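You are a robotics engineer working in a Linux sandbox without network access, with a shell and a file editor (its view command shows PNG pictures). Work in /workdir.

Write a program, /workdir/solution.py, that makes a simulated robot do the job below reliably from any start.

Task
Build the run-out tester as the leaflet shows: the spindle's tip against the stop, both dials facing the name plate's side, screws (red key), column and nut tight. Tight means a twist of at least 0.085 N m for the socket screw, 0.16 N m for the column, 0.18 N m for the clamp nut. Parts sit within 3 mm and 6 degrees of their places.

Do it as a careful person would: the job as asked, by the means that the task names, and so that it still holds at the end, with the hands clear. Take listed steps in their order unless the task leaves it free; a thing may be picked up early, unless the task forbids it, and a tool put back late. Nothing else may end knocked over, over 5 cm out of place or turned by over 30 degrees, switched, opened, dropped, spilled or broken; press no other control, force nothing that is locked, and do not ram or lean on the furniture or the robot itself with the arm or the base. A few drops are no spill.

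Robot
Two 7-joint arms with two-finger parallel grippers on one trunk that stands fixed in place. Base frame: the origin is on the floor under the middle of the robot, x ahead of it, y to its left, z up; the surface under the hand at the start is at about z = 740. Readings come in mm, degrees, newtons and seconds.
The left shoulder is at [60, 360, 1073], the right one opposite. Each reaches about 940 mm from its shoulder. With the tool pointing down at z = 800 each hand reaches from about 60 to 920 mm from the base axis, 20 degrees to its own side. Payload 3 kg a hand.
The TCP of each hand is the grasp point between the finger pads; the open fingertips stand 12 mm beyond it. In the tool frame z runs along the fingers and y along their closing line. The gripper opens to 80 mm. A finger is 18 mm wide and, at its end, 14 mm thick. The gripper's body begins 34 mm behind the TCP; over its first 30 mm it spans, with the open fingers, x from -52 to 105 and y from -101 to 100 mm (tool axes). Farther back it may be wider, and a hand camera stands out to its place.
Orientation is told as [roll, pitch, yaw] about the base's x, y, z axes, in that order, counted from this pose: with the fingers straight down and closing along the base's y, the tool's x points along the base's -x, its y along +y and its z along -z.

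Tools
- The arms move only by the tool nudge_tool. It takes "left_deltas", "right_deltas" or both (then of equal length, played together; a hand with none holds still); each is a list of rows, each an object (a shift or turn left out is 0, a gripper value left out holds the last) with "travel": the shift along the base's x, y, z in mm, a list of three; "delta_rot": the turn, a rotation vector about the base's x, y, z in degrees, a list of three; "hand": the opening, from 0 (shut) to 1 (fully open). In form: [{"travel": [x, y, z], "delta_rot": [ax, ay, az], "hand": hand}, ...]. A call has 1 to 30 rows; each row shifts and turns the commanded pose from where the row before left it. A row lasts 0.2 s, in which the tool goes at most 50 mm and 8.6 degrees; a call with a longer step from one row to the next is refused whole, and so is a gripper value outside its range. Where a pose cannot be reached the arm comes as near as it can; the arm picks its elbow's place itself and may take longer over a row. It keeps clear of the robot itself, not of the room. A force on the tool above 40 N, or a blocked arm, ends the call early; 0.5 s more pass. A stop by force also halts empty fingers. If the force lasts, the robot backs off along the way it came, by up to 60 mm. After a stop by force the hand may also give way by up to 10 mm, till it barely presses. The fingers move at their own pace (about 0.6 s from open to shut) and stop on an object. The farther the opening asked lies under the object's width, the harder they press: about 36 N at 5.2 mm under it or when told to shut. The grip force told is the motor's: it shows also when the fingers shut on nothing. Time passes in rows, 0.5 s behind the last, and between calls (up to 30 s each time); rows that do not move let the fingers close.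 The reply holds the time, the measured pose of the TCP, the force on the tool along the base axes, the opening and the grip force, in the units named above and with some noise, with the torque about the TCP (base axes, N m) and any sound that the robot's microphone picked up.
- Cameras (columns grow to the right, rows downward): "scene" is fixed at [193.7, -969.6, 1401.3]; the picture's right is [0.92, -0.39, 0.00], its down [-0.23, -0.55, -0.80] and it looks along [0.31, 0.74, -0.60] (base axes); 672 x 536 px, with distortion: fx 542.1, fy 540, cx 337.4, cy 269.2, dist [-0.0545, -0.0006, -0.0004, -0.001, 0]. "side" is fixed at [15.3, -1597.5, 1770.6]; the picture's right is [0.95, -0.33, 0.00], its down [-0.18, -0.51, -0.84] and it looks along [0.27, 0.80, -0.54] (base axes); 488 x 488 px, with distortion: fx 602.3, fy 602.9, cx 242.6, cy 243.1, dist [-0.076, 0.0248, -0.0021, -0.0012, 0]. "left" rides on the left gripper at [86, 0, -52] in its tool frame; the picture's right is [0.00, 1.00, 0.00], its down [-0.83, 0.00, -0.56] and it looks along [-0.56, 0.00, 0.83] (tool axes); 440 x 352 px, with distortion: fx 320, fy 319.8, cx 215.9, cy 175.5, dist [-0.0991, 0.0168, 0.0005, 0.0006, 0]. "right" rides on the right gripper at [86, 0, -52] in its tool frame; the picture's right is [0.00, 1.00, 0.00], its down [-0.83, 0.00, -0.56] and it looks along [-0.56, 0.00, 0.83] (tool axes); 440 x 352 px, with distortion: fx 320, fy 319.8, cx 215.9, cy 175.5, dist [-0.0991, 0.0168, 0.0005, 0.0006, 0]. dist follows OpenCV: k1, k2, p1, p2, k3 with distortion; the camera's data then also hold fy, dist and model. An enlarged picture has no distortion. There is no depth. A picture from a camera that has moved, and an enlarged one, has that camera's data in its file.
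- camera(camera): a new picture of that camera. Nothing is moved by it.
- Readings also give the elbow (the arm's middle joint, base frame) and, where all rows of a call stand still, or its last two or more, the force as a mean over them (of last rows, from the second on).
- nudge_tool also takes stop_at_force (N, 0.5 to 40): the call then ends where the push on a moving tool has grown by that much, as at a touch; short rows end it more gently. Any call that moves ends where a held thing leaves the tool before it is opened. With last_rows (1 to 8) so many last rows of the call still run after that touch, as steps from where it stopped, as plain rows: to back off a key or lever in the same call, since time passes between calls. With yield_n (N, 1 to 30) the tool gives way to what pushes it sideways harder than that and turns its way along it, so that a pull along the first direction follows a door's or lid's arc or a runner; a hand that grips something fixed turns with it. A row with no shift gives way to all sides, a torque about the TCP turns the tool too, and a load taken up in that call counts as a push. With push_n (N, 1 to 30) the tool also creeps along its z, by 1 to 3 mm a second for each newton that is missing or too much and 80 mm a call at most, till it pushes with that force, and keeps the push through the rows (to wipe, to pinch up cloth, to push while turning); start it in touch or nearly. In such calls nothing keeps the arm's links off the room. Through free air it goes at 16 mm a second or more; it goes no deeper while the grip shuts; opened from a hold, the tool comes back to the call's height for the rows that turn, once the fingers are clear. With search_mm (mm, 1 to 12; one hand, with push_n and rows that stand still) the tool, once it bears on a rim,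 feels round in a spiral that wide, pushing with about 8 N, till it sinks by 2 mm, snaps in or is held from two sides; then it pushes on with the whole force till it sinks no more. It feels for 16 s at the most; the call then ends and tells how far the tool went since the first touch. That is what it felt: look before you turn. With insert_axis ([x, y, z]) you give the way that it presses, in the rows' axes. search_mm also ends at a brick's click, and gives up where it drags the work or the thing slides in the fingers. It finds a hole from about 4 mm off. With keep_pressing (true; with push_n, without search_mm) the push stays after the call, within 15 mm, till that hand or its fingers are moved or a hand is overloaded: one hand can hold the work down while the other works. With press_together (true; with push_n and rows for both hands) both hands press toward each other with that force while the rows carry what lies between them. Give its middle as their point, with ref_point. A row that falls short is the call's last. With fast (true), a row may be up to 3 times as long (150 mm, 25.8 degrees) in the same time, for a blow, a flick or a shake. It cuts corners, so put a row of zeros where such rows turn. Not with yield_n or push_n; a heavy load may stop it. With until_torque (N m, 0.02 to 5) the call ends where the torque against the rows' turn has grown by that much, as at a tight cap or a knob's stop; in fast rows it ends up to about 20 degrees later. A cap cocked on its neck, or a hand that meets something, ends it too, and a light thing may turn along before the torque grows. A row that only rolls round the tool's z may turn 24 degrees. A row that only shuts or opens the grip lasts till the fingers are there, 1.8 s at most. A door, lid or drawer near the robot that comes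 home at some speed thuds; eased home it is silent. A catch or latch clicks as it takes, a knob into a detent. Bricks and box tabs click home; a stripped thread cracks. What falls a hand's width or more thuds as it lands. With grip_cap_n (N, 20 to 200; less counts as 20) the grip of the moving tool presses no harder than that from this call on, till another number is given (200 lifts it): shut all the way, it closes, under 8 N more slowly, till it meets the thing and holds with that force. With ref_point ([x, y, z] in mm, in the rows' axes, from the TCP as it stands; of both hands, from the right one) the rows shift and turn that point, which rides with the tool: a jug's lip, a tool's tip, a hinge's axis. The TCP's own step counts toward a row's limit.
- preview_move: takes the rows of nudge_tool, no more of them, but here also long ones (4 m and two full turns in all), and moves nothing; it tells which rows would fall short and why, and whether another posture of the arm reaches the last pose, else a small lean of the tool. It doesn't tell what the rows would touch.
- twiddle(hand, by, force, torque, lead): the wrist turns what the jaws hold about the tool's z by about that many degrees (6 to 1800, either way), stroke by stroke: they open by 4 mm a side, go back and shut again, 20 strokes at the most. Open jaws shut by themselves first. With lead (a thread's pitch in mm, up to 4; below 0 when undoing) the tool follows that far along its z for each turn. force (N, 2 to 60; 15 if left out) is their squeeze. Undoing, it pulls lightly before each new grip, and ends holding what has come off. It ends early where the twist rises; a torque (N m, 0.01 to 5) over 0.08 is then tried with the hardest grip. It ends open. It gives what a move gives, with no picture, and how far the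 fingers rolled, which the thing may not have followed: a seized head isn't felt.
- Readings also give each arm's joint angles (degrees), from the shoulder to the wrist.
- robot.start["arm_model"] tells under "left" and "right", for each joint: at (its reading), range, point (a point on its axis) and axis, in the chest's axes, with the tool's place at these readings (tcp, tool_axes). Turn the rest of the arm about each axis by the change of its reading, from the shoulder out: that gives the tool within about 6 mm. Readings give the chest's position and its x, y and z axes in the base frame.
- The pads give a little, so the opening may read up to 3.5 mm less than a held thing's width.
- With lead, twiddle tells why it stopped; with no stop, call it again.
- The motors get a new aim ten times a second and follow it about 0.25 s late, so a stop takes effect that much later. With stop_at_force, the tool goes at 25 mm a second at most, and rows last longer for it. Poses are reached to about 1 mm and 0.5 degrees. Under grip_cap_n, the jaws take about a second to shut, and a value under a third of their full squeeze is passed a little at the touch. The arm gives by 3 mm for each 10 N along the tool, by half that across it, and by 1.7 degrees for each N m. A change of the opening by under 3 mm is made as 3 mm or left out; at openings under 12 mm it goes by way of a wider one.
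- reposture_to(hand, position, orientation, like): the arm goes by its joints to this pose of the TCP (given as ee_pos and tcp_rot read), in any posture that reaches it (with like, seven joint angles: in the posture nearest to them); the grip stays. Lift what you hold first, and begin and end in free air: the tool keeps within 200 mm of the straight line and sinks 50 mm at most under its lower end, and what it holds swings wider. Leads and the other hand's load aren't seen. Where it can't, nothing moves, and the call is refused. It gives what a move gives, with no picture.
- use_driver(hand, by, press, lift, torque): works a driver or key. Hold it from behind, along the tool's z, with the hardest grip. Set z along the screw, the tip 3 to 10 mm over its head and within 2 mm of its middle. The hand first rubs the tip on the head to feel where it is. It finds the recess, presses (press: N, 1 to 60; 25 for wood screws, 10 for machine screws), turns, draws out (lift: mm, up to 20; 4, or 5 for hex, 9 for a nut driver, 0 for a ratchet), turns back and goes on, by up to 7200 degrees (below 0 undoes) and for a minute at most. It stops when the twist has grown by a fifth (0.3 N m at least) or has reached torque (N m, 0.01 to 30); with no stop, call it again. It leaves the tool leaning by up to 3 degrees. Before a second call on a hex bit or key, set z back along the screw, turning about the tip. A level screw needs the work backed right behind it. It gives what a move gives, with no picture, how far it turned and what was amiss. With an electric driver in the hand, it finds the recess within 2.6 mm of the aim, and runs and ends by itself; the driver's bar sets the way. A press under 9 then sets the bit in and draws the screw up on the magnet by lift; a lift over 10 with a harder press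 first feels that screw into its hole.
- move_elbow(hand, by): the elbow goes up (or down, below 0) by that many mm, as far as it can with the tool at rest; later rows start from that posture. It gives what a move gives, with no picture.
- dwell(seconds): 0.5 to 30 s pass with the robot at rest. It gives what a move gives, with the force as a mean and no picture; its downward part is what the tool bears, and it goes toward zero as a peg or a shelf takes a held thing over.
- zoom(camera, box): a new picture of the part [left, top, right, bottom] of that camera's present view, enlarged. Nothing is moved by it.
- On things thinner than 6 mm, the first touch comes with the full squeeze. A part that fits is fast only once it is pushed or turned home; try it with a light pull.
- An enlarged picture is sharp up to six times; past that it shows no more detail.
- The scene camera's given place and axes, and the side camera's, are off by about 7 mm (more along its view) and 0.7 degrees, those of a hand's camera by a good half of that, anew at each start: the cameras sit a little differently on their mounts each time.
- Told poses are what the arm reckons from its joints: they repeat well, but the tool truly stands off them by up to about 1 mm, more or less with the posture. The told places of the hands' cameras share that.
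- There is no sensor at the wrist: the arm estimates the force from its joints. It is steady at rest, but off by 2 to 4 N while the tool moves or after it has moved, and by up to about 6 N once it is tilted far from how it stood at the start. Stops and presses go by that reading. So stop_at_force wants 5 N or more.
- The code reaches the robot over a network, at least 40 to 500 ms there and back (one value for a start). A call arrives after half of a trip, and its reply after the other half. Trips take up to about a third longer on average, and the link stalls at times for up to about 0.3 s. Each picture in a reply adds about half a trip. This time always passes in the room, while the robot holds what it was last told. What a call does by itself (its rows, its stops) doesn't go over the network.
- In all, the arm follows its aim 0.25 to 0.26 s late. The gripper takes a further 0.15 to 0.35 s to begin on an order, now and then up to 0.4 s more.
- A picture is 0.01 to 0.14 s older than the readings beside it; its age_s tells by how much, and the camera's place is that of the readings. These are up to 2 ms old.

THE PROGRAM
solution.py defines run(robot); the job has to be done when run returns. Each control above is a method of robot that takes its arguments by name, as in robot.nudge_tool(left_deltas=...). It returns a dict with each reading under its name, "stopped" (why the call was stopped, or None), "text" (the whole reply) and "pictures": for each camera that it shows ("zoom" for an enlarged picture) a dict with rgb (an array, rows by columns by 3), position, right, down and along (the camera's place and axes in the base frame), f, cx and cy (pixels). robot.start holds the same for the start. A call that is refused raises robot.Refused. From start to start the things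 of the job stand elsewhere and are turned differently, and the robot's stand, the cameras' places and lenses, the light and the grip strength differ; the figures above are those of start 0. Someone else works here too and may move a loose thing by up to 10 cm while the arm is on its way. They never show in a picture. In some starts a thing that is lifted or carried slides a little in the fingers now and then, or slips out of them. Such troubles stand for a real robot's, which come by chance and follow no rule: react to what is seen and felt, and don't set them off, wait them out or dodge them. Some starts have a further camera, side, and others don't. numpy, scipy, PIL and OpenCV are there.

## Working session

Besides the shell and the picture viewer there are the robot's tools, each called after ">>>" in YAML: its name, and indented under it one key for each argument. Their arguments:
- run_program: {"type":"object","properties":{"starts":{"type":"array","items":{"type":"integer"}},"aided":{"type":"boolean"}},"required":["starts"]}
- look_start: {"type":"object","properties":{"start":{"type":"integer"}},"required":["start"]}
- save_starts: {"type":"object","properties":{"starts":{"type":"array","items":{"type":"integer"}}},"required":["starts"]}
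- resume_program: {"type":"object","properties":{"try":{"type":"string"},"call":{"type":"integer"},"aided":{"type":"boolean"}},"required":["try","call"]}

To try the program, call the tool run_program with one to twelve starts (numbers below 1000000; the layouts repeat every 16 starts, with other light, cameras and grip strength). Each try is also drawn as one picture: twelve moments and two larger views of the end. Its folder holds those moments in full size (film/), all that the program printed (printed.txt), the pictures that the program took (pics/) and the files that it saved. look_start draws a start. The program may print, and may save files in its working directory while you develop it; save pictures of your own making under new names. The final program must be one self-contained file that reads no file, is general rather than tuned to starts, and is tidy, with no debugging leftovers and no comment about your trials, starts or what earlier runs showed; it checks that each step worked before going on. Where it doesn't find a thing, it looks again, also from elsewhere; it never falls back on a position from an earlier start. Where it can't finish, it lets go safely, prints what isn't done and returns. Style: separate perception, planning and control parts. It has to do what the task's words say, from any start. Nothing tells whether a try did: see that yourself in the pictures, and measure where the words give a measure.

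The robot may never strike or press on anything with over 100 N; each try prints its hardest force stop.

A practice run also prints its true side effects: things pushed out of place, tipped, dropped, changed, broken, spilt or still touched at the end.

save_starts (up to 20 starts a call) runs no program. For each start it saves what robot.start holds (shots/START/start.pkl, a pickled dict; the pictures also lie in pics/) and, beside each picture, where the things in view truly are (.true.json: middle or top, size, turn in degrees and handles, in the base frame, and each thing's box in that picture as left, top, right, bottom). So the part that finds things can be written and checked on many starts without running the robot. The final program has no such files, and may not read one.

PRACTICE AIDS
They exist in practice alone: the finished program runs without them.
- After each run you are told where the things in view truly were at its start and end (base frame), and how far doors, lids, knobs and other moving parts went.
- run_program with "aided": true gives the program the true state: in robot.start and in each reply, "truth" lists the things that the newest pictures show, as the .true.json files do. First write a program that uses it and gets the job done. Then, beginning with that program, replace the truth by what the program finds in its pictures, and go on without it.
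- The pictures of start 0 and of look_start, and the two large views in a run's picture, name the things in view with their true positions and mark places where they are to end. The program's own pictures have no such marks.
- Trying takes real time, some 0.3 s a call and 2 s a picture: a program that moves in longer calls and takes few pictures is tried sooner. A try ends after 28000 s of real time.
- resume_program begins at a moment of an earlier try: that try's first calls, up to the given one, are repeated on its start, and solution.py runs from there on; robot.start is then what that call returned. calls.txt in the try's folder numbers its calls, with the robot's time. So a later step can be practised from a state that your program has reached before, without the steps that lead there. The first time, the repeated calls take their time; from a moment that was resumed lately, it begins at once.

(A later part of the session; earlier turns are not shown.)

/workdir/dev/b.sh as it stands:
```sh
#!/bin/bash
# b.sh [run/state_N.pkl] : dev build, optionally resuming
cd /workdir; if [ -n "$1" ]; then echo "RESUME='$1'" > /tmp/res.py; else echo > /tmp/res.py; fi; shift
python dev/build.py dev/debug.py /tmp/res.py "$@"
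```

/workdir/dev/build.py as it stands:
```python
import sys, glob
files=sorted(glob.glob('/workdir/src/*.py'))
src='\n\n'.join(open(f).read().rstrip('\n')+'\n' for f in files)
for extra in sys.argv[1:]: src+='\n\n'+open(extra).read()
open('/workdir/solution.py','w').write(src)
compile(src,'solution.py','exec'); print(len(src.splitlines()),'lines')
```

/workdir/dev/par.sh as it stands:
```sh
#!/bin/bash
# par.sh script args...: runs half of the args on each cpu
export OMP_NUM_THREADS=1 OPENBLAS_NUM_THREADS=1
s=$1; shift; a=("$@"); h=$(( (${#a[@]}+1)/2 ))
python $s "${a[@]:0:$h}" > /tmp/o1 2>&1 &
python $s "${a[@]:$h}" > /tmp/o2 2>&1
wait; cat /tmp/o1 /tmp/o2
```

```bash
cd /workdir; for s in 16 18 20 22 24 25 26 27 28 29 30 31; do grep -h "survey \[" runs/040_start$s/log.txt | cut -c60-520; done; cat dev/x_surv.py; wc -l src/*
```

```text
] yaw90 [('gauge ', 1.63), ('key', 1.78), ('vee bl', 0.86), ('vee bl', 0.8), ('end st', 1.65), ('washer', 0.91), ('dial', 0.95), ('dial', 0.9), ('column', 0.94), ('spindl', 1.55), ('guide ', 1.4), ('sleeve', 0.88), ('clamp ', 1.15), ('socket', 0.78), ('socket', 0.67)] MB 249
aw127 [('gauge ', 1.79), ('key', 1.78), ('vee bl', 1.13), ('vee bl', 0.81), ('end st', 1.61), ('washer', 0.93), ('dial', 0.66), ('dial', 0.54), ('column', 0.78), ('spindl', 1.74), ('guide ', 1.52), ('sleeve', 0.75), ('clamp ', 1.26), ('socket', 0.62), ('socket', 0.34)] MB 254
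yaw9 [('gauge ', 1.67), ('key', 1.76), ('vee bl', 0.75), ('vee bl', 0.73), ('end st', 1.53), ('washer', 1.22), ('dial', 0.72), ('dial', 0.71), ('column', 0.55), ('spindl', 1.68), ('guide ', 1.46), ('sleeve', 0.67), ('clamp ', 1.02), ('socket', 0.51), ('socket', 0.39)] MB 256
yaw-175 [('gauge ', 1.69), ('key', 1.82), ('vee bl', 0.91), ('vee bl', 0.69), ('end st', 1.61), ('washer', 1.39), ('dial', 0.87), ('dial', 0.0), ('column', 0.7), ('spindl', 1.55), ('guide ', 1.68), ('sleeve', 0.82), ('clamp ', 1.09), ('socket', 0.56), ('socket', 0.52)] MB 298
yaw99 [('gauge ', 1.68), ('key', 1.76), ('vee bl', 0.92), ('vee bl', 0.85), ('end st', 1.61), ('washer', 1.43), ('dial', 0.79), ('dial', 0.68), ('column', 0.99), ('spindl', 1.66), ('guide ', 1.57), ('sleeve', 0.76), ('clamp ', 1.24), ('socket', 0.82), ('socket', 0.62)] MB 284
yaw-12 [('gauge ', 1.62), ('key', 1.83), ('vee bl', 0.85), ('vee bl', 0.68), ('end st', 1.65), ('washer', 1.44), ('dial', 0.92), ('dial', 0.75), ('column', 1.09), ('spindl', 1.61), ('guide ', 1.57), ('sleeve', 0.81), ('clamp ', 1.07), ('socket', 0.67), ('socket', 0.65)] MB 270
 yaw-146 [('gauge ', 1.57), ('key', 1.83), ('vee bl', 0.92), ('vee bl', 0.84), ('end st', 1.66), ('washer', 1.49), ('dial', 0.88), ('dial', 0.68), ('column', 0.76), ('spindl', 1.66), ('guide ', 1.59), ('sleeve', 0.72), ('clamp ', 1.14), ('socket', 0.54), ('socket', 0.46)] MB 270
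 yaw-163 [('gauge ', 1.72), ('key', 1.77), ('vee bl', 1.13), ('vee bl', 0.65), ('end st', 1.65), ('washer', 1.31), ('dial', 0.94), ('dial', 0.79), ('column', 0.94), ('spindl', 1.68), ('guide ', 1.53), ('sleeve', 0.87), ('clamp ', 1.07), ('socket', 0.63), ('socket', 0.37)] MB 298
yaw-12 [('gauge ', 1.78), ('key', 1.83), ('vee bl', 1.06), ('vee bl', 0.83), ('end st', 1.74), ('washer', 1.51), ('dial', 0.7), ('dial', 0.71), ('column', 0.68), ('spindl', 1.54), ('guide ', 1.36), ('sleeve', 0.94), ('clamp ', 1.18), ('socket', 0.66), ('socket', 0.56)] MB 298
yaw-14 [('gauge ', 1.73), ('key', 1.57), ('vee bl', 0.67), ('vee bl', 0.66), ('end st', 1.59), ('washer', 1.38), ('dial', 0.99), ('dial', 0.7), ('column', 0.46), ('spindl', 1.61), ('guide ', 1.41), ('sleeve', 0.93), ('clamp ', 1.08), ('socket', 0.37), ('socket', 0.34)] MB 261
 yaw-69 [('gauge ', 1.65), ('key', 1.78), ('vee bl', 0.85), ('vee bl', 0.8), ('end st', 1.69), ('washer', 1.29), ('dial', 0.87), ('dial', 0.81), ('column', 1.02), ('spindl', 1.65), ('guide ', 1.34), ('sleeve', 0.76), ('clamp ', 1.06), ('socket', 0.77), ('socket', 0.59)] MB 254
 yaw141 [('gauge ', 1.68), ('key', 1.9), ('vee bl', 0.87), ('vee bl', 0.77), ('end st', 1.67), ('washer', 1.35), ('dial', 0.88), ('dial', 0.81), ('column', 0.83), ('spindl', 1.57), ('guide ', 1.61), ('sleeve', 0.69), ('clamp ', 0.68), ('socket', 0.83), ('socket', 0.58)] MB 251
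def main(job):
    job.survey(); save_state(job,'done')
    12 src/00_head.py
   311 src/10_geometry.py
   187 src/20_models.py
    78 src/25_leaflet.py
   220 src/30_view.py
   121 src/35_fit.py
   428 src/40_search.py
    21 src/45_socket.py
   117 src/50_kinematics.py
   175 src/55_world.py
   455 src/60_grasps.py
   124 src/70_control.py
   152 src/75_motion.py
   478 src/80_looking.py
   145 src/85_handling.py
   123 src/88_fitting.py
   185 src/89_tightening.py
   171 src/90_task.py
  3503 total
```

```bash
cd /workdir; cat dev/debug.py; cat src/90_task.py
```

```text
# ---- development only
import pickle, time, traceback, resource
_KINDS={k.name:k for k in PARTS+(BASE,VEE_BOARD,GAUGE_BOARD,LEAFLET)}
_LOG=open('log.txt','w'); _N=[0]; _T=[0.0]; _VIEWS=[]
_W0=time.time(); LIMIT=3000
class Abort(BaseException): pass
def log(*a):
    print(f'[{_N[0]} t{_T[0]:.0f} c{time.process_time():.0f}]',*a,file=_LOG,flush=True)
def _fmt(T): return f'{T[:3,3].round(1).tolist()} z{T[:3,2].round(2).tolist()} yaw{heading(T[:3,0]):.0f}'
_call=Rig.call
def _logged_call(self,tool,**k):
    try: r=_call(self,tool,**k)
    except Failure as f:
        _N[0]+=1; log('REFUSED',f,np.round(k.get('like',0)),[a.joints.round() for a in self.arms]); raise
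    _N[0]+=1; _T[0]=r.get('t',_T[0])
    if r.get('truth'): _B['truth']=r['truth']
    if _T[0]>LIMIT: raise Abort
    txt=' | '.join(l for l in r['text'].split('\n') if l and not l.startswith(('left_','right_','chest','t:')) and 'joints allow' not in l and not l.startswith('stops so far')).replace('the commanded pose now lies on the row\'s line, as far along as the tool got','').replace('the force on the tool changed by as much as was asked','FORCE').replace('the commanded pose is now the measured one','')
    opts={a:b for a,b in k.items() if not a.endswith('deltas')}
    if tool in('camera','zoom') or 'every row is in reach' in txt: return r
    side=k.get('hand') or ('left' if 'left_deltas' in k else 'right'); a=self.arms[side=='right']
    if tool=='reposture_to': opts={}
    opts.pop('fast',None)
    if 'until_torque' in k and 'crack' not in txt and 'sound' not in txt: return r
    if r.get('stopped') or set(opts)-{'stop_at_force'} or tool not in('nudge_tool','reposture_to') or txt or np.linalg.norm(a.force)>7:
        log('   ',tool,side[0],len(k.get(side+'_deltas',[])),opts,'F',a.force.round(1).tolist(),'Tz',a.torque[2],'w',a.width,'z',a.T[2,3].round(1),'yaw',round(heading(-a.T[:3,0])),'::',txt[:600])
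    return r
Rig.call=_logged_call
def _things(w): return [(t.kind.name if t.kind.colour!=SOFT else t.shape.corners,t.T) for t in w.fixtures+w.parts]
_view=Eyes.view
def _logged_view(self,arm,points=None):
    v=_view(self,arm,points)
    pic=dict(rgb=cv2.imencode('.png',v.rgb)[1],position=v.told[:3,3],right=v.told[:3,0],down=v.told[:3,1],along=v.told[:3,2],f=v.f[0],fy=v.f[1],cx=v.c[0],cy=v.c[1],dist=v.dist)
    with open('views.pkl','ab') as f: pickle.dump(dict(n=_N[0],truth=_B.pop('truth',None),pic=pic,side=arm.side,place=arm.camera.place,mount=arm.camera.mount,bench=arm.camera.bench,hands=[(a.width,a.T) for a in self.rig.arms],things=_things(self.world),nb=len(self.world.boards)),f)
    return v
Eyes.view=_logged_view
def _wrap(cls,name,after=None,before=None):
    f=getattr(cls,name)
    def g(self,*a,**k):
        if before: before(self,*a,**k)
        try: r=f(self,*a,**k)
        except Setback as e:
            log('  !',name,e); raise
        if after: after(self,r,*a,**k)
        return r
    setattr(cls,name,g)
_wrap(Eyes,'confirm',lambda s,r,part,point=None,follow=True: log('confirm',part.kind.name,r,f'{part.score:.2f}',None if point is None else point.round(),part.T is not None and _fmt(pose(part.centre,part.T[:3,:3]))))
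_wrap(Eyes,'find_base',lambda s,r,v: log('base',_fmt(s.world.base.T),[(t.kind.name,round(float(t.score),2),t.T[:2,3].round().tolist(),round(heading(t.T[:3,0]))) for t in s.world.boards+s.world.scenery]))
_wrap(Eyes,'survey',lambda s,r: log('survey',_fmt(s.world.base.T),[(p.kind.name[:6],round(float(p.score),2)) for p in s.world.parts],'MB',resource.getrusage(0).ru_maxrss//1000))
_wrap(Mover,'travel')
_wrap(Evidence,'heed',lambda s,r,ch: log('sweep',[round(float(c.mean()),4) for c in ch]))
def save_state(job,tag):
    rig,world=job.rig,job.world
    log('=====',tag,f'{(time.time()-_W0)/60:.0f}min')
    idx=lambda p: None if p is None else world.parts.index(p)
    if not _B.get('saved'): pickle.dump({k:v for k,v in rig.robot.start.items()},open('start.pkl','wb')); _B['saved']=1
    if job.eyes.first_views and not _B.get('first'):
        _B['first']=1; pickle.dump(([(dict(rgb=v.rgb,position=v.told[:3,3],right=v.told[:3,0],down=v.told[:3,1],along=v.told[:3,2],f=v.f[0],fy=v.f[1],cx=v.c[0],cy=v.c[1],dist=v.dist),v.camera is rig.arms[1].camera,[h.T for h in v.hands]) for v in job.eyes.first_views],[(t.kind.name,t.T) for t in job.eyes.first_places]),open('first.pkl','wb'))
    pickle.dump(dict(n=_N[0],things=_things(world),built=[idx(p) for p in world.built],scores=[t.score for t in world.fixtures],
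        places=[a.camera.place for a in rig.arms],arms=[(a.camera.mount,a.camera.bench,idx(a.load),a.hold,a.aim,a.pinch) for a in rig.arms],
        seats=[(idx(s.part),s.finished) for ss in job.steps for s in ss],flags=(job.surveyed,job.key_out,job.inspected)),open(f'state_{_N[0]}.pkl','wb'))
def _thing(k,T): return Thing(_KINDS[k] if isinstance(k,str) else Kind('rag',Shape(8,SOFT).solid(k),SOFT),T)
def load_world(d):
    th=[_thing(*t) for t in d['things']]; w=World(); n=len(w.parts); nb=d.get('nb',2)
    w.base,w.boards,w.scenery,w.parts=th[0],th[1:1+nb],th[1+nb:-n],th[-n:]; w.built=[w.parts[i] for i in d.get('built',[])]
    return w
def load_job(robot,path):
    import os
    d=pickle.load(open(path,'rb')); now=robot.start; _N[0]=d['n']
    class Proxy:
        start={**pickle.load(open(os.path.dirname(path)+'/start.pkl','rb')),**{k:v for k,v in now.items() if k not in('pictures','arm_model')}}
        def __getattr__(s,n): return getattr(robot,n)
    job=Job(Proxy()); rig=job.rig; w=job.world; vars(w).update(vars(load_world(d)))
    for t,sc in zip(w.fixtures,d['scores']): t.score=sc
    for a,(m,b,l,h,aim,a.pinch),a.camera.place in zip(rig.arms,d['arms'],d['places']):
        a.camera.mount,a.camera.bench,a.load,a.hold,a.aim=m,b,None if l is None else w.parts[l],h,aim
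    for s,(i,s.finished) in zip([s for ss in job.steps for s in ss],d['seats']): s.part=None if i is None else w.parts[i]
    job.surveyed,job.key_out,job.inspected=d['flags']
    if os.path.exists(os.path.dirname(path)+'/first.pkl'):
        vs,ps=pickle.load(open(os.path.dirname(path)+'/first.pkl','rb'))
        job.eyes.first_views=[View(p,rig.arms[r].camera,[Thing(hand_kind(80),T) for T in hs]) for p,r,hs in vs]; job.eyes.first_places=[_thing(*t) for t in ps]
    return job
def _c(c): return f"{c.arm.side[0]} w{c.grasp.width:.0f} o{c.opening:.0f} lean{angle_between(c.T[:3,2],-Z):.0f} c{c.cost:.1f} G{c.grasp.T[:3,3].round().tolist()}"
def _pl(pl): return 'None' if pl is None else f'{pl.cost:.1f} {_c(pl.take)} | {_c(pl.put)}'+(f' | HO lean{angle_between(pl.give.T[:3,2],-Z):.0f} {pl.give.T[:3,3].round()}' if pl.give else '')
_wrap(Planner,'plan',lambda s,r,part,*a,**k: log('plan',part.kind.name,_pl(r)))
_wrap(Planner,'aside',lambda s,r,part,*a,**k: log('aside',part.kind.name,_pl(r)))
_B={}
_wrap(Eyes,'sight',lambda s,r,arm,part: log('sight',f'{part.score:.2f}',arm.T[:3,:3].T.dot(part.centre-apply(_B['T'],part.shape.centre)).round(1),np.round(unlike(part.kind,part.T,_B['T'])[1],1)),lambda s,arm,part:_B.update(T=part.T))
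_wrap(Eyes,'in_hand',lambda s,r,arm,v=None: log('in_hand',f'{arm.load.score:.2f}',apply(arm.hold@inverse(_B['h']),0*Z).round(1).tolist(),rotvec(arm.hold[:3,:3]@_B['h'][:3,:3].T).round(1)),lambda s,arm,v=None:_B.update(h=arm.hold))
_wrap(Eyes,'refit',lambda s,r,f,v,**k: log('refit',f.kind.name[:5],f'{f.score:.2f}',(f.T-_B['b'])[:3,3].round(1),rotvec(f.T[:3,:3]@_B['b'][:3,:3].T).round(2)),lambda s,f,v,**k:_B.update(b=f.T))
_wrap(Fitter,'lower',lambda s,r,c,*a,**k: log('lowered',(c.arm.T-c.T)[:3,3].round(1),rotvec(c.arm.T[:3,:3]@c.T[:3,:3].T).round(1),'F',c.arm.force.round(1)))
_wrap(Planner,'pass_on',lambda s,r,arm,*a,**k: log('pass_on',_pl(r)))
np.set_printoptions(suppress=True)
_wrap(Eyes,'offset',lambda s,r,th,v,p: th and log('offset',r.round(2)))
_wrap(Handler,'close_in',lambda s,r,part,c,T: log('gripped w',c.arm.width,'missed',apply(inverse(c.arm.T),T[:3,3]).round(1),'F',c.arm.force.round(1)))

_wrap(Eyes,'shows',lambda s,r,part,v,l: log('shows',part.kind.name,r,f'{part.score:.2f}'))
_wrap(Eyes,'height_over',lambda s,r,arm,seat: log('height',round(r,2),f'{seat.part.score:.2f}'))
_wrap(Eyes,'find_again',lambda s,r,f: log('find_again',f.kind.name,_fmt(f.T)))
_wrap(Tightener,'turn_down',None,lambda s,seat,r: log('strokes',r.arm.side,r.span,r.helper and _fmt(r.helper.T)))
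_wrap(Eyes,'slid_by',lambda s,r,p: log('slid_by',round(r,2)))
_wrap(Planner,'spindle_push',lambda s,r,seat: log('pusher',r and (r.arm.side,_fmt(r.T))))
_wrap(Tightener,'stroke',lambda s,r,arm,st,span,th,pace,tw: log('stroke',pace,round(tw,2),round(r[0]),r[1],'Tz',*_B['tz'][-2:],'F',_B['F'],'w',_B['w']))
_play=Rig.play
def _p(s,arm,path,opening=None,**o):
    r=_play(s,arm,path,opening,**o); _B['tz']=_B.get('tz',[])[-3:]+[arm.torque[2]]
    if 'until_torque' in o: _B.update(F=arm.force.round().tolist(),w=arm.width)
    if opening==0: _B['ff']=r.get(arm.side+'_finger_force')
    return r
Rig.play=_p
_wrap(Eyes,'socket',lambda s,r,arm,near: log('socket',f'{arm.load.score:.3f}',(crossing([r[0],(near,Z)])-near).round(2),r[1],'tip',arm.hold[:3,3].round(1)))
_wrap(Tightener,'enter',lambda s,r,arm,top,flat,off: log('enter',r,off,f'z{top[2]:.1f} q7',arm.joints[6],(arm.load.T[:3,3]-top).round(1),'F',arm.force.round(1)))
_wrap(Tightener,'find_socket',lambda s,r,arm,near: log('found',r.round(1),(r-near).round(1)))
_wrap(Tightener,'feel_tip',lambda s,r,arm,near: log('felt',arm.hold[:3,3].round(1),arm.force.round(1)))
_wrap(Tightener,'key_stroke',lambda s,r,arm,top,th: log('key_stroke',r,arm.joints.round(),'Tz',_B['tz'],'w',arm.width,'z',arm.load.T[2,3].round(1)))
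_wrap(Eyes,'alarm',lambda s,r,th,v: log('alarm waived',th.kind.name))
_wrap(Mover,'follow',lambda s,r,arm,poses: len(poses)>1 and log('followed',len(poses)))
for _n in ('survey','put','finish','stow_key','inspect'):
    _wrap(Job,_n,None,lambda s,*a,_n=_n: save_state(s,_n+' '+(a[0].kind.name if a else '')))
RESUME=None
def main(job): job.run()
def run(robot):
    job=load_job(robot,'/workdir/runs/'+RESUME) if RESUME else Job(robot)
    try: main(job)
    except Abort: print('ABORTED')
    except Exception: log(traceback.format_exc()); print('CRASH')
    log('end MB',resource.getrusage(0).ru_maxrss//1000,'grip',_B.get('ff'),'base',job.world.base.T is not None and _fmt(job.world.base.T))
# ======================================================================================
# The job
# ======================================================================================

ATTEMPTS = 6        # at each step
SETBACKS = 30       # in all


class Job:
    """Works through the leaflet. What comes next follows from what is done, so a step that comes undone is repeated."""

    def __init__(self, robot):
        self.rig, self.world = Rig(robot), World()
        self.mover = Mover(self.rig, self.world)
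        self.eyes = Eyes(self.rig, self.world, self.mover)
        self.handler = Handler(self.rig, self.world, self.mover, self.eyes)
        self.fitter = Fitter(self.rig, self.world, self.mover, self.eyes, self.handler)
        self.tightener = Tightener(self.rig, self.world, self.mover, self.eyes, self.fitter)
        self.steps = leaflet_steps()
        self.seats = [seat for seats in self.steps for seat in seats]
        self.surveyed = self.key_out = self.inspected = False
        self.tried = Counter()

    @property
    def key(self):
        return self.world.loose(KEY)[0]

    def seat_of(self, kind):
        return next(seat for seat in self.seats if seat.kind is kind)

    def open_steps(self):
        """What is still to do, in order: (words, action, the seat that it is about, if any)."""
        if not self.surveyed:
            yield "find the base and the parts", self.survey, ()
        for seats in self.steps:
            for seat in seats:
                if seat.part is None:
                    yield f"put in the {seat.kind.name}", self.put, (seat,)
            for seat in seats:
                if not seat.finished and (seat.thread or seat.kind is SPINDLE):
                    words = f"tighten the {seat.kind.name}" if seat.thread else "push the spindle against the stop"
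                    yield words, self.finish, (seat,)
            if seats[0].kind is SCREW and self.key_out:
                yield "put the key back", self.stow_key, ()
        if not self.inspected:
            yield "check the finished tester", self.inspect, ()

    def run(self):
        failures = Counter()
        for words, action, seats in iter(lambda: next(self.open_steps(), None), None):
            try:
                action(*seats)
            except Setback as setback:
                print(f"Could not {words}: {setback}.")
                failures[action, seats] += 1
                if failures[action, seats] >= ATTEMPTS or sum(failures.values()) >= SETBACKS:
                    break
                self.recover(seats, thorough=failures[action, seats] % 2 == 0)
        self.withdraw()
        undone = [words for words, _, _ in self.open_steps()]
        print("Not done: " + "; ".join(undone) + "." if undone else "The run-out tester is built.")

    # ---- the steps

    def survey(self):
        self.eyes.survey()
        self.surveyed = True

    def put(self, seat):
        for arm in self.rig.arms:
            if arm.load is self.key:
                self.empty(arm)
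        base, held = self.world.base, [arm.load for arm in self.rig.arms]

        def within(part, limits):
            return part.T is not None and part not in held and \
                any((np.array(unlike(part.kind, part.T, base.T @ T)) < limits).all() for T in seat.rests(seat.loose))

        part = min(self.world.loose(seat.kind),
                   key=lambda each: (not within(each, (20, 180)), each not in held, self.tried[each], each.T is None))
        self.tried[part] += 1
        if within(part, (20, 180)):
            self.eyes.locate(part)
        if not within(part, (2, 4)):
            contact = self.fitter.put_in(part, seat)
            if seat.by_hand:
                self.tightener.start_thread(contact)
            self.fitter.release(contact, base, seat.rests)
        self.note(seat, part)

    def finish(self, seat):
        if seat.kind is SPINDLE:
            self.fitter.push_home(seat)
        elif seat.by_hand:
            self.tightener.tighten(seat, self.seat_of(ARM))
        else:
            self.key_out = True
            self.tightener.drive(seat, self.key)
        seat.finished = True
        for clamped in self.seats:
            if seat.kind is NUT and clamped.sag is not None:
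                clamped.part.T = self.world.base.T @ clamped.T

    def stow_key(self):
        """The tester does not depend on this, so after a second try the key is left lying."""
        self.tried[KEY] += 1
        self.key_out = self.tried[KEY] < 2
        self.fitter.stow(self.key)
        self.key_out = False

    def inspect(self):
        self.audit(self.seats)
        spindle = self.seat_of(SPINDLE)
        if spindle.part and self.eyes.slid_by(spindle.part) > 1.5:
            spindle.finished = False
        self.inspected = len(list(self.open_steps())) == 1
        if not self.inspected:
            raise Failure("a part has left its place")

    def note(self, seat, part):
        """Notes which part, if any, is in a seat."""
        seat.part, seat.finished = part, False
        self.world.built = [seat.part for seat in self.seats if seat.part]

    # ---- when something has gone wrong

    def audit(self, seats):
        """Looks whether those parts that are neither screwed tight nor shut in are still in their seats."""
        base = self.world.base
        for seat in seats:
            shut_in = any(other.kind is CAPTOR.get(seat.kind) for other in self.world.built)
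            if seat.part and not shut_in and not (seat.thread and seat.finished) and \
                    not self.eyes.finds_at(seat.part, base, seat.rests(inverse(base.T) @ seat.part.T)):
                self.note(seat, None)

    def recover(self, seats, thorough):
        """Gets the hands clear and the picture of the bench right again, above all at some seats."""
        for arm in self.rig.arms:
            with contextlib.suppress(Setback):
                self.mover.get_clear(arm)
        with contextlib.suppress(Setback):
            self.eyes.find_strays()
        for arm in self.rig.arms:
            if arm.load and thorough:
                self.empty(arm)
        with contextlib.suppress(Setback):
            self.audit(self.seats if thorough else seats)

    def empty(self, arm):
        """Frees a hand: the key goes back into its block if it can, all else is laid down."""
        with contextlib.suppress(Setback):
            if arm.load.kind is KEY:
                self.fitter.stow(arm.load)
        with contextlib.suppress(Setback):
            if arm.load:
                self.handler.put_down(arm)

    def withdraw(self):
        """Lays down what the hands still hold, and takes them up and away."""
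        for arm in self.rig.arms:
            with contextlib.suppress(Setback):
                self.mover.get_clear(arm)
            if arm.load:
                self.empty(arm)
        for arm in self.rig.arms:
            with contextlib.suppress(Setback):
                self.mover.park(arm)


def run(robot):
    Job(robot).run()
```

```bash
cd /workdir; grep -v "refit\|offset" runs/040_start22/log.txt | cut -c1-200 | head -30; dev/b.sh ""; (time C=12 dev/par.sh dev/dry.py $(seq 0 15) > /tmp/dry.txt) 2>&1 | grep real; grep -v "aside\|None$\|steady" /tmp/dry.txt | head -20
```

```text
[0 t0 c0] ===== survey  0min
[15 t29 c8] base [560.2, -5.1, 762.3] z[-0.0, 0.0, 1.0] yaw-175 [('vee board', 1.46, [514.0, 322.0], 97), ('vee board', 1.36, [514.0, -312.0], 91), ('leaflet', 2.3, [707.0, -343.0], -93), ('rag', 0.0,
[41 t78 c61] survey [560.8, -4.7, 762.4] z[-0.0, 0.0, 1.0] yaw-175 [('gauge ', 1.69), ('key', 1.82), ('vee bl', 0.91), ('vee bl', 0.69), ('end st', 1.61), ('washer', 1.39), ('dial', 0.87), ('dial', 0.
[41 t78 c61] ===== done 6min
[41 t78 c61] end MB 298 grip None base [560.8, -4.7, 762.4] z[-0.0, 0.0, 1.0] yaw-175
3669 lines
real	7m32.202s
== layout 0
   sim 1269s calls 713 pics 114 repost 115 cpu 66
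== layout 1
   sim 1237s calls 707 pics 116 repost 110 cpu 60
== layout 2
   sim 1326s calls 756 pics 116 repost 124 cpu 56
== layout 3
   sim 1271s calls 730 pics 117 repost 117 cpu 93
== layout 4
   sim 1220s calls 694 pics 115 repost 106 cpu 42
== layout 5
   strokes clamp nut right 67.5
   sim 1301s calls 770 pics 117 repost 114 cpu 55
== layout 6
   plan socket screw tilt82 5s 13.0 l w10 o22 lean37 c1.1 | l w10 o22 lean45 c9.8
   sim 1229s calls 706 pics 116 repost 106 cpu 47
== layout 7
   sim 1187s calls 701 pics 115 repost 102 cpu 33
== layout 8
   sim 1288s calls 736 pics 120 repost 115 cpu 48
```

```bash
cd /workdir; cat src/80_looking.py
```

```text
# ======================================================================================
# Perception on the move: where the hands look from, and what they look for
# ======================================================================================

SURE = 0.45     # the least rating at which a part counts as seen from close by
SHOWN = 0.38    # the least edge score at which a part is taken to be just where it is expected
IN_PLACE = 0.25  # the least edge score at which the base or a board is taken to be where it was

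# From where the left hand sees its half of the bench, and the right one mirrored: x, y, distance, pitch and yaw.
LOOKOUTS = ((520, 290, 520, 34, 0), (770, 300, 600, 2, 0), (520, 680, 600, 2, 90))


def camera_pose(point, distance, yaw, pitch):
    """The tool pose at which its camera looks at a point; at pitch 34 it looks straight down."""
    R = tool_rotation(yaw, pitch)
    return pose(point - R @ apply(CAMERA_IN_TOOL, distance * Z), R)


def ball(centre, radius):
    return centre + radius * directions(24)


class Eyes:
    """Keeps the world up to date by the hands' cameras."""

    def __init__(self, rig, world, mover):
        self.rig, self.world, self.mover = rig, world, mover
        self.strays = []            # the base and the boards, if they have been seen to have left their places
        self.doubts = Counter()     # how often a doubtful sighting of a part has been acted on
        self.alarms = []            # things that were not seen where they were expected, with that pose and the eye
        self.misses = []            # the parts that the fingers have shut on in vain, with their poses then
        self.first_views, self.first_places = [], []        # the bench and the parts as they were at the start

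    def view(self, arm, points=None):
        """A picture by an arm's camera; with points, enlarged to hold just them."""
        if points is None:
            picture = self.rig.call("camera", camera=arm.side)["pictures"][arm.side]
        else:
            lens = self.rig.robot.start["pictures"][arm.side]
            size = np.array(np.shape(lens["rgb"])[1::-1])
            q = apply(inverse(arm.T @ CAMERA_IN_TOOL @ arm.camera.mount), points)
            pixels = np.clip(q[:, :2] / np.maximum(q[:, 2:], 20) * lens["f"] + (lens["cx"], lens["cy"]), 0, size)
            half = size / 2 * np.clip(((np.ptp(pixels, axis=0) + 10) / size).max(), 1 / 6, 1)
            middle = np.clip((pixels.min(0) + pixels.max(0)) / 2, half, size - half)
            box = np.rint([*(middle - half), *(middle + half)]).astype(int).tolist()
            picture = self.rig.call("zoom", camera=arm.side, box=box)["pictures"]["zoom"]
        return View(picture, arm.camera, [arm.hand, self.rig.other(arm).hand])

    def arm_for(self, point):
        """The arm that is to look at a point: an empty one on that side. The other gets out of its way."""
        arm = min(self.rig.arms, key=lambda each: 1000 * bool(each.load) + abs(point[1] - 300 * each.sign)
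                  + 0.25 * np.linalg.norm(each.T[:3, 3] - point))
        self.mover.park(self.rig.other(arm))
        return arm

    def go_and_see(self, arm, points, distance, earlier=(), but=(), pitches=(0, 17, -20, -35)):
        """Takes the camera to where it sees most of some points, and from another side than the earlier views."""
        centre, room, options = points.mean(0), self.mover.room(arm), []
        things = [thing for thing in self.world.things(*but) if np.linalg.norm(thing.centre - centre) < thing.shape.radius + 200]
        for yaw, pitch, far in itertools.product(range(0, 360, 30), pitches, (1, 1.3)):
            T = camera_pose(centre, far * distance, yaw, pitch)
            if arm.chain.cramped(T):
                continue
            eye = apply(T, CAMERA_IN_TOOL[:3, 3])
            hidden = np.any([thing.shape.hides(apply(inverse(thing.T), points), apply(inverse(thing.T), eye), 1.0)
                             for thing in things], axis=0)
            novelty = min([angle_between(eye - centre, view.eye - centre) for view in earlier] + [50])
            options.append((3 * np.mean(hidden) - novelty / 25 + gap(arm.T, T)[1] / 220 + 2 * far - min(pitch, 0) / 25, T))
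        tried = []
        for cost, T in sorted(options, key=lambda option: option[0]):
            if len(tried) < 6 and self.mover.clearance(room, arm, T) >= BERTH:
                q = room.posture(arm.chain, T)
                tried += [] if q is None else [(cost + arm.chain.strain(q), T)]
        for _, T in sorted(tried, key=lambda option: option[0]):
            with contextlib.suppress(Failure):
                return self.mover.travel(arm, T)
        raise Failure("a place cannot be looked at")

    def views_of(self, arm, points, distance, count):
        views = []
        for _ in range(count):
            self.go_and_see(arm, points, distance, views)
            views.append(self.view(arm))
        return views

    def overview(self, arm, point, distance, pitch=34, yaw=0):
        """A wide picture of a point, as nearly from above, or at that pitch, as the arm's reach allows."""
        goals = [camera_pose(np.array(point, float), distance, yaw, pitch - less) for less in (0, 10, 20, 30)]
        easy = [T for T in goals if any(arm.chain.strain(arm.chain.postures(T)[:1]) < 1)]
        self.mover.travel(arm, (easy + goals[-1:])[0])
        return self.view(arm)

    def look_out(self, arm, x, y, distance, pitch, yaw):
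        return self.overview(arm, (x, y * arm.sign, TABLE_Z), distance, pitch, yaw * arm.sign)

    # ---- the first look round

    def survey(self):
        """Finds the boards, the base and the things behind them, and learns how the cameras sit."""
        world, arms = self.world, self.rig.arms
        self.first_views = [self.look_out(arm, *lookout) for lookout in LOOKOUTS for arm in arms]
        for arm in arms:
            own = [view for view in self.first_views if view.camera is arm.camera]
            arm.camera.balance(own[0].rgb)
            find_mount(own)
        views = self.first_views[:4]
        self.find_boards(views)
        self.find_scenery(views)
        self.find_base(views)
        close = []
        for board in world.boards:
            arm = self.arm_for(board.centre)
            close.append([self.overview(arm, board.T[:3, 3], 420)])
            for _ in range(2):
                self.go_and_see(arm, apply(board.T, rectangle((-80, 80), (-80, 80), 60)), 380, close[-1], pitches=(6,))
                close[-1].append(self.view(arm))
        for arm in arms[::1 if arm is arms[0] else -1]:
            self.mover.park(self.rig.other(arm))
            views += self.views_of(arm, apply(world.base.T, rectangle((-80, 80), (-60, 60), 1)), 260, 3)
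        self.calibrate(views + close[0] + close[1])
        for board in world.boards:
            missing = [part for part in world.parts if HOME[part.kind] is board.kind]
            near = lambda points: world.on_bench(points) & (board.shape.distance(apply(inverse(board.T), points)) < 110)
            self.find(missing, min(close, key=lambda three: np.linalg.norm(three[0].eye - board.centre)), near)
        self.first_places = [Thing(part.kind, part.T) for part in world.known()]

    def find_boards(self, views):
        for x in (400, 640, None):
            boards = []
            for _ in range(2):
                boards += filter(None, [find_fixture(VEE_BOARD, views, BOARD_Z, np.arange(0, 180, 2.5), boards)])
            if len(boards) == 2:
                self.world.boards = boards
                return
            if x:
                views += [self.overview(arm, (x, 260 * arm.sign, TABLE_Z), 560) for arm in self.rig.arms]
        raise Failure("the boards with the parts were not found")

    def find_scenery(self, views):
        boards = self.world.boards
        leaflet = find_fixture(LEAFLET, views, TABLE_Z, np.arange(-125, -54, 2.5), boards)
        cloth = find_cloth(views, min(board.centre[0] for board in boards) + 60)
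        self.world.scenery = list(filter(None, (leaflet, cloth)))

    def find_base(self, views):
        between = np.mean([board.T[:3, 3] for board in self.world.boards], axis=0)
        for shift in ((0, 0, 0), (80, 0, 0), (-80, 0, 0), (0, 150, 0), (0, -150, 0)):
            views.append(self.overview(self.arm_for(between + shift), between + shift, 480))
            base = find_fixture(BASE, views[-1:], BASE_Z, np.arange(0, 180, 3), self.world.boards)
            if base and base.score > 1.3 and views[-1].inside(views[-1].project(base.T[:3, 3]), 70):
                self.world.base.T = base.T
                return
        raise Failure("the base was not found")

    def calibrate(self, views):
        """Fits the base, the boards and the cameras' mounts to all views together."""
        world = self.world
        for reaches in ((10, 7, 5, 4, 3), (4, 3, 2, 1.5, 1.2)):
            things = [world.base] + world.boards
            priors = [lying_flat(levelled(thing)) for thing in things]
            fit(things, views, reaches, things, priors, [arm.camera for arm in self.rig.arms], stride=2)
            world.base.T = identify([world.base], [BASE], views)[0].T
            world.boards = identify(world.boards, [VEE_BOARD, GAUGE_BOARD], views)
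            self.track(views)
            self.strays = []
        for thing in world.scenery:
            if thing.kind is LEAFLET:
                fit([thing], views, (10, 6, 4, 2), world.things(), [lying_flat(thing.T)])

    # ---- loose parts

    def evidence(self, views, *but):
        fixtures = [thing for thing in self.world.fixtures if thing.kind.colour != SOFT]
        return Evidence(views, fixtures, self.world.known(*but))

    def find(self, missing, views, allowed):
        evidence = self.evidence(views)
        evidence.find(missing, allowed, self.world.holders)
        for part in missing:
            if part.T is not None:
                self.world.set_down(part)
        return evidence

    def confirm(self, part, point=None, follow=True):
        """Looks closely at a part, or for it at a point; tells whether it is there. Its neighbours are fitted too.

        A part that turns up at the edge of the pictures is followed and looked at once more."""
        world, kind = self.world, part.kind
        point = part.centre if point is None else point
        arm, views = self.arm_for(point), []
        target = ball(point, 0.4 * kind.shape.radius) if part.T is None else apply(part.T, some(kind.shape.spots[0], 40))
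        for count in (2, 3):
            while len(views) < count:
                self.go_and_see(arm, target, 210 + 0.4 * kind.shape.radius, views, (part,))
                if not views:
                    self.track([self.view(arm)])
                views.append(self.view(arm, ball(point, kind.shape.radius + 22)))
            evidence = self.evidence(views, part)
            rated = [] if part.T is None else [evidence.polish(kind, *evidence.settle(kind, part.T))]
            holders = [T for T in world.holders(kind) if np.linalg.norm(apply(T, kind.shape.centre) - point) < 15]
            rated += [(score + 0.15, T) for score, T in (evidence.settle(kind, T, True, PLAY_IN_HOLDER) for T in holders)]
            if not rated or rated[0][0] < SURE + 0.15:
                near = lambda points: np.linalg.norm(points - point, axis=1) < kind.shape.radius + 25
                rated += evidence.search(kind, near, most=2)
                rated += [] if part.T is None else [evidence.polish(kind, *evidence.settle_lying(kind, part.T))]
            score, T = max(rated, key=lambda entry: entry[0], default=(0, None))
            if score > SURE + 0.1 or score < FOUND - 0.1:
                break
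        if score < SURE - 0.1:
            return False
        part.T, part.score = T, score
        if follow and np.linalg.norm(part.centre - point) > 20:
            return self.confirm(part, follow=False)
        near = [other for other in world.loose() if other.T is not None and other is not self.rig.other(arm).load
                and np.linalg.norm(other.centre - point) < kind.shape.radius + other.shape.radius + 15]
        fit(near, views, (2, 1.2, 0.8), world.things(),
            [Prior(other.T, *(PLAY_IN_HOLDER if world.in_holder(other) else ((1.5,) * 3, (3,) * 3))) for other in near])
        for other in near:
            world.set_down(other)
        return True

    def locate(self, part):
        """Makes sure where a part is; if it is not where it was, searches round there and then everywhere."""
        world, doubtful, looked_at = self.world, [], []
        sure = SURE + 0.13 * (part.kind in (SCREW, KEY))        # any dark gap looks somewhat like their shanks

        def seen(point=None):
            if self.confirm(part, point):
                score = part.score - 0.2 * sum(other is part and unlike(part.kind, T, part.T)[0] < 4 for other, T in self.misses)
                if score >= sure:
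                    return True
                doubtful.append((score, part.T))
            part.T = None
            return False

        def any_seen(points):
            for point in points:
                if all(np.linalg.norm(point - other) > 15 for other in looked_at):
                    looked_at.append(point)
                    with contextlib.suppress(Failure):
                        if seen(point):
                            return True
            return False

        spots = [] if part.T is None else [(np.array([*part.centre[:2], BOARD_Z]), 340)]
        if part.T is not None and seen():
            return
        self.find_strays()
        fixtures = sorted(world.boards + [world.base], key=lambda thing: (thing.kind is not HOME[part.kind], thing.kind is not BASE))
        corners = [[(p, 270) for p in apply(thing.T, rectangle((-95, 95), (-100, 100), 0))] for thing in fixtures]
        spots += [(fixtures[0].T[:3, 3], 380), *corners[0], *((thing.T[:3, 3], 380) for thing in fixtures[1:]), *corners[1], *corners[2]]
        for count, (centre, distance) in enumerate(spots):
            if doubtful and count >= 2 + 4 * self.doubts[part]:
                break
            with contextlib.suppress(Failure):
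                views = self.views_of(self.arm_for(centre), centre + rectangle((-60, 60), (-60, 60), 25), distance, 3)
                self.track(views)
                self.forget_moved(views)
                missing = [part] + [other for other in world.loose() if other.T is None and other is not part]
                evidence = self.find(missing, views, world.on_bench)
                if part.T is not None and seen() or any_seen(evidence.places(part.kind, world.on_bench, 3)):
                    return
            if count == 0 and any_seen(self.new_places(part.kind, centre)):
                return
        if not doubtful:
            raise Failure(f"the {part.kind.name} was not found")
        part.score, part.T = max(doubtful, key=lambda rated: rated[0])
        self.doubts[part] += 1

    def new_places(self, kind, near):
        """Where something like a part of a kind has turned up since the start; first on the side of a point."""
        for arm in sorted(self.rig.arms, key=lambda each: -each.sign * near[1]):
            views, changes = [], []
            for lookout, before in zip(LOOKOUTS, (view for view in self.first_views if view.camera is arm.camera)):
                with contextlib.suppress(Failure):
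                    self.mover.park(self.rig.other(arm))
                    views.append(self.look_out(arm, *lookout))
                    before.place()
                    changes.append(views[-1].changes(before, self.world.known() + self.first_places))
            evidence = self.evidence(views)
            evidence.heed(changes)
            yield from evidence.places(kind, self.world.in_reach, 3)

    def forget_moved(self, views):
        """Drops the poses of loose parts that these views would show but do not."""
        for part in self.world.loose():
            if part.T is not None and all(part is not arm.load for arm in self.rig.arms):
                evidence = self.evidence(views, part)
                if evidence.rate(part)[1] > 1.5 and evidence.settle(part.kind, part.T, True)[0] < FOUND - 0.15:
                    part.T = None

    def alarm(self, thing, view):
        """Raises Failure, as a view does not show a thing; unless the thing has proved to be there after such a view."""
        proved = any(other is thing and unlike(thing.kind, T, thing.T)[0] < 4 and np.linalg.norm(eye - view.eye) < 40
                     for other, T, eye in self.alarms) and thing not in self.strays
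        if not proved:
            self.alarms.append((thing, thing.T, view.eye))
            self.strays += [thing] * (thing not in self.strays + self.world.parts)
            raise Failure(f"the {thing.kind.name} is not where it was")

    def sight(self, arm, part):
        """Fits a part to one more look, from where the hand is about to take it."""
        views = [self.view(arm, ball(part.centre, part.shape.radius + 10))]
        seen, others = Thing(part.kind, part.T), self.world.things(part)
        fit([seen], views, (4, 2.5, 1.5, 0.8), others, [Prior(part.T, (0.8,) * 3, (1.2,) * 3)])
        distance, angle = unlike(part.kind, seen.T, part.T)
        part.score, share = self.evidence(views, part).rate(seen, True)
        shown = part.score > FOUND - 0.1 or edge_score(seen, views, others)[0] > SHOWN
        if share > 0.25 and shown and distance < 4 and angle < 8:
            part.T = seen.T
        elif share > 0.25:
            self.alarm(part, views[0])

    # ---- parts in the hand, and where they go

    def in_hand(self, arm, views=None):
        """Fits the part that a hand holds; it may have slid or turned between the pads."""
        part, others, axes = arm.load, self.world.things(arm.load), arm.T[:3, :3]
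        views = views or [self.view(arm, ball(part.centre, part.shape.radius + 6))]

        def attempt(dx, dz, angle, doubt):
            thing = Thing(part.kind, arm.T @ pose((dx, 0, dz), turn(Y, angle)) @ (arm.hold if doubt > 1 else arm.first_hold))
            prior = Prior(thing.T, (0.8 * doubt, 0.2, 0.6 * doubt), (0.3 * doubt, 1.5 * doubt, 0.3), axes, arm.T[:3, 3])
            fit([thing], views, (3, 2, 1.2, 0.7), others, [prior])
            score, share = edge_score(thing, views, others)
            moved = np.linalg.norm(apply(thing.T @ inverse(part.T), arm.T[:3, 3]) - arm.T[:3, 3])
            return score * min(1.0, share / 0.3) - 0.015 * moved - 0.003 * abs(angle) - 0.02 * doubt, thing.T

        rated = [attempt(0, 0, 0, 1), attempt(0, 0, 0, 3)]
        if max(score for score, _ in rated) < SHOWN:
            rated += [attempt(*start, 3) for start in itertools.product((0, -5, 5), (0, 5), (0, -8, 8, -18, 18))]
        part.score, T = max(rated, key=lambda entry: entry[0])
        if part.score > SHOWN - 0.08:
            arm.holds(part, T, anew=T is not rated[0][1])

    def refit(self, fixture, views, least=0.0):
        """Fits the base or a board to some views; a change of less than least (mm) is left out."""
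        others = self.world.things(fixture)

        def attempt(reaches, doubt, shift=0):
            seen = Thing(fixture.kind, shifted(fixture.T, shift))
            prior = Prior(levelled(seen), (1.5 * doubt, 1.5 * doubt, 0.5), (0.15, 0.15, 0.6 * doubt))
            fit([seen], views, reaches, others, [prior])
            return edge_score(seen, views, others)[0] - 0.01 * doubt, seen.T

        wide = (10, 7, 4, 2.5, 1.5, 0.8)
        rated = [attempt(wide[2:], 1), attempt(wide, 5)]
        if max(score for score, _ in rated) < IN_PLACE + 0.05:
            rated += [attempt(wide[1:], 5, 14 * way) for way in (X, -X, Y, -Y)]
        fixture.score, T = max(rated, key=lambda entry: entry[0])
        if fixture.score < IN_PLACE:
            if edge_score(fixture, views, others)[1] > 0.2:
                self.alarm(fixture, views[0])
            return
        self.strays = [thing for thing in self.strays if thing is not fixture]
        corners = fixture.shape.corners
        if np.linalg.norm(apply(T, corners) - apply(fixture.T, corners), axis=1).max() >= least:
            self.world.move(fixture, T)

    def track(self, views):
        """Follows the base and the boards, as far as some wide views show them."""
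        for fixture in [self.world.base] + self.world.boards:
            showing = [view for view in views if edge_score(fixture, [view], self.world.things(fixture))[1] > 0.35]
            with contextlib.suppress(Failure):
                if showing:
                    self.refit(fixture, showing, least=4.0)

    def find_strays(self):
        for fixture in list(self.strays):
            with contextlib.suppress(Failure):
                self.find_again(fixture)

    def find_again(self, fixture):
        """Looks for the base or a board that is no longer where it was."""
        world, arm = self.world, self.arm_for(fixture.centre)
        others = [thing for thing in [world.base] + world.boards if thing is not fixture]
        views = [self.overview(arm, fixture.T[:3, 3], 480)]
        found = find_fixture(fixture.kind, views, fixture.T[2, 3], heading(fixture.T[:3, 0]) + np.arange(-60, 61, 3), others)
        if found and np.linalg.norm(found.centre - fixture.centre) < 160:
            world.move(fixture, found.T)
        self.refit(fixture, self.views_of(arm, apply(fixture.T, rectangle((-80, 80), (-60, 60), 1)), 280, 2))

    def offset(self, things, views, point):
        """How far some built-in things stand off their places, near a point."""
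        def attempt(reaches, doubt):
            seen = [Thing(thing.kind, thing.T) for thing in things]
            others = self.world.things(*things) + seen
            fit(seen, views, reaches, others, [Prior(thing.T, (0.8 * doubt, 0.8 * doubt, 0.3), (0.6, 0.6, 0.6 * doubt)) for thing in things])
            return np.mean([edge_score(thing, views, others)[0] for thing in seen]) - 0.02 * doubt, seen

        seen = max(attempt((2, 1.2, 0.7), 1), attempt((5, 3, 2, 1.2, 0.7), 4), key=lambda rated: rated[0])[1]
        shifts = [apply(new.T @ inverse(old.T), point) - point for new, old in zip(seen, things)]
        return np.mean(shifts, axis=0) * (1, 1, 0)

    def line_up(self, arm, fixture, goal, mates):
        """Looks at a held part and at its goal in a fixture's frame; returns the pose that the part is to take."""
        part = arm.load
        mouth = part.shape.foot(part.T) - HOVER * Z
        views = [self.view(arm), self.view(arm, np.vstack([apply(part.T, part.shape.corners), ball(mouth, 22)]))]
        self.in_hand(arm, views)
        self.refit(fixture, views)
        G = shifted(fixture.T @ goal, self.offset(mates, views, mouth) if mates else 0)
        return pose(G[:3, 3], aligning(part.T[:3, 2], G[:3, 2]) @ part.T[:3, :3]) if part.kind.round else G

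    def socket(self, arm, near):
        """Looks at the key's tip and at the socket under it; returns the sight line to the socket and the heading of a flat."""
        key, others = Thing(KEY, arm.load.T), self.world.things(arm.load)
        view = self.view(arm, ball((near + key.T[:3, 3]) / 2, 13))
        fit([key], [view], (3, 2, 1, 0.6), others, [Prior(key.T, (0.1,) * 3, (0.5, 3, 0.2), arm.T[:3, :3], arm.T[:3, 3])])
        arm.holds(arm.load, key.T)
        arm.load.score, middle, flat = socket_in(view, near)
        if arm.load.score < SOCKET_SEEN:
            raise Failure("the screw's socket is not to be seen")
        return (view.eye, middle - view.eye), flat

    def finds_at(self, part, fixture, poses, arm=None):
        """Tells that a part stands at one of some poses in a fixture's frame, unless it is seen not to.

        An arm that has just let go of it looks first; in doubt it is looked at from up to three more sides.
        Without such an arm the part has been seen there before, and less will do. The spindle can lie askew
        and seem right from one side, so it takes two."""
        least, sides = SHOWN if arm else SHOWN - 0.08, 2 if part.kind is SPINDLE else 1

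        def verdict(views):
            verdicts = []
            for T in poses:
                part.T = fixture.T @ T
                verdicts.append(self.shows(part, views, least))
                if verdicts[-1]:
                    return True
            part.T = fixture.T @ poses[0]
            return False if False in verdicts else None

        part.T = fixture.T @ poses[0]
        if arm and sides == 1 and verdict([self.view(arm, ball(part.centre, part.shape.radius + 8))]):
            return True
        arm, wide, close = self.arm_for(part.centre), [], []
        for _ in range(3):
            self.go_and_see(arm, apply(part.T, some(part.shape.spots[0], 20)), 210 + 0.4 * part.shape.radius, wide, (part,))
            wide.append(self.view(arm))
            close.append(self.view(arm, ball(part.centre, part.shape.radius + 12)))
            self.refit(fixture, wide)
            if len(close) >= sides and verdict(close):
                return True
        return verdict(close) is None

    def shows(self, part, views, least):
        """Whether some views bear out a part's pose; None if they do not show that place."""
        seen, others = Thing(part.kind, part.T), self.world.things(part)
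        fit([seen], views, (3, 2, 1.2), others, [Prior(part.T, (1.0,) * 3, (2.0,) * 3)])
        part.score, share = edge_score(seen, views, others)
        distance, angle = unlike(part.kind, seen.T, part.T)
        return None if share < 0.2 else bool(part.score > least and distance < 3 and angle < 6)

    def slid_by(self, part):
        """Measures how far a built-in part stands off its pose along its own axis, by its far end."""
        end = apply(part.T, part.shape.corners[:, 2].max() * Z)
        arm = self.arm_for(end)
        self.go_and_see(arm, ball(end, 10), 200, but=(part,))
        views = [self.view(arm), self.view(arm, ball(end, 40))]
        self.refit(self.world.base, views)
        return self.offset([part], views, end) @ part.T[:3, 2]

    def height_over(self, arm, seat):
        """Measures how far a threaded part stands above its seat."""
        part, base = seat.part, self.world.base
        views = [self.view(arm), self.view(arm, ball(part.centre, part.shape.radius + 12))]
        self.refit(base, views)
        rated, others = [], self.world.things(part)
        for height in np.arange(0, seat.thread.length + 2, 1.5):
            seen = Thing(part.kind, shifted(base.T @ seat.T, height * Z))
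            fit([seen], views, (1.5, 1, 0.7), others, [Prior(seen.T, (0.2, 0.2, 1.5), (0.2,) * 3)])
            rated.append((edge_score(seen, views, others)[0], apply(inverse(base.T), seen.T[:3, 3])[2] - seat.T[2, 3]))
        part.score, height = max(rated)
        if part.score < SHOWN - 0.05:
            raise Failure(f"the {part.kind.name} is not on its thread")
        part.T = base.T @ shifted(seat.T, max(height, 0) * Z)
        return max(height, 0.0)
```

```bash
cd /workdir; grep -c "sim " /tmp/dry.txt; grep -i "fail\|could\|not done\|error\|Trace" /tmp/dry.txt | head; dev/b.sh ""; tail -3 solution.py | cut -c1-100; pkill -f memlog; (nohup sh -c 'while true; do echo $(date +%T) $(free -m | awk "/Mem/{print \$3}") $(pgrep -c python); sleep 60; done' > /tmp/memlog 2>&1 &)
```

```text
16
3669 lines
```

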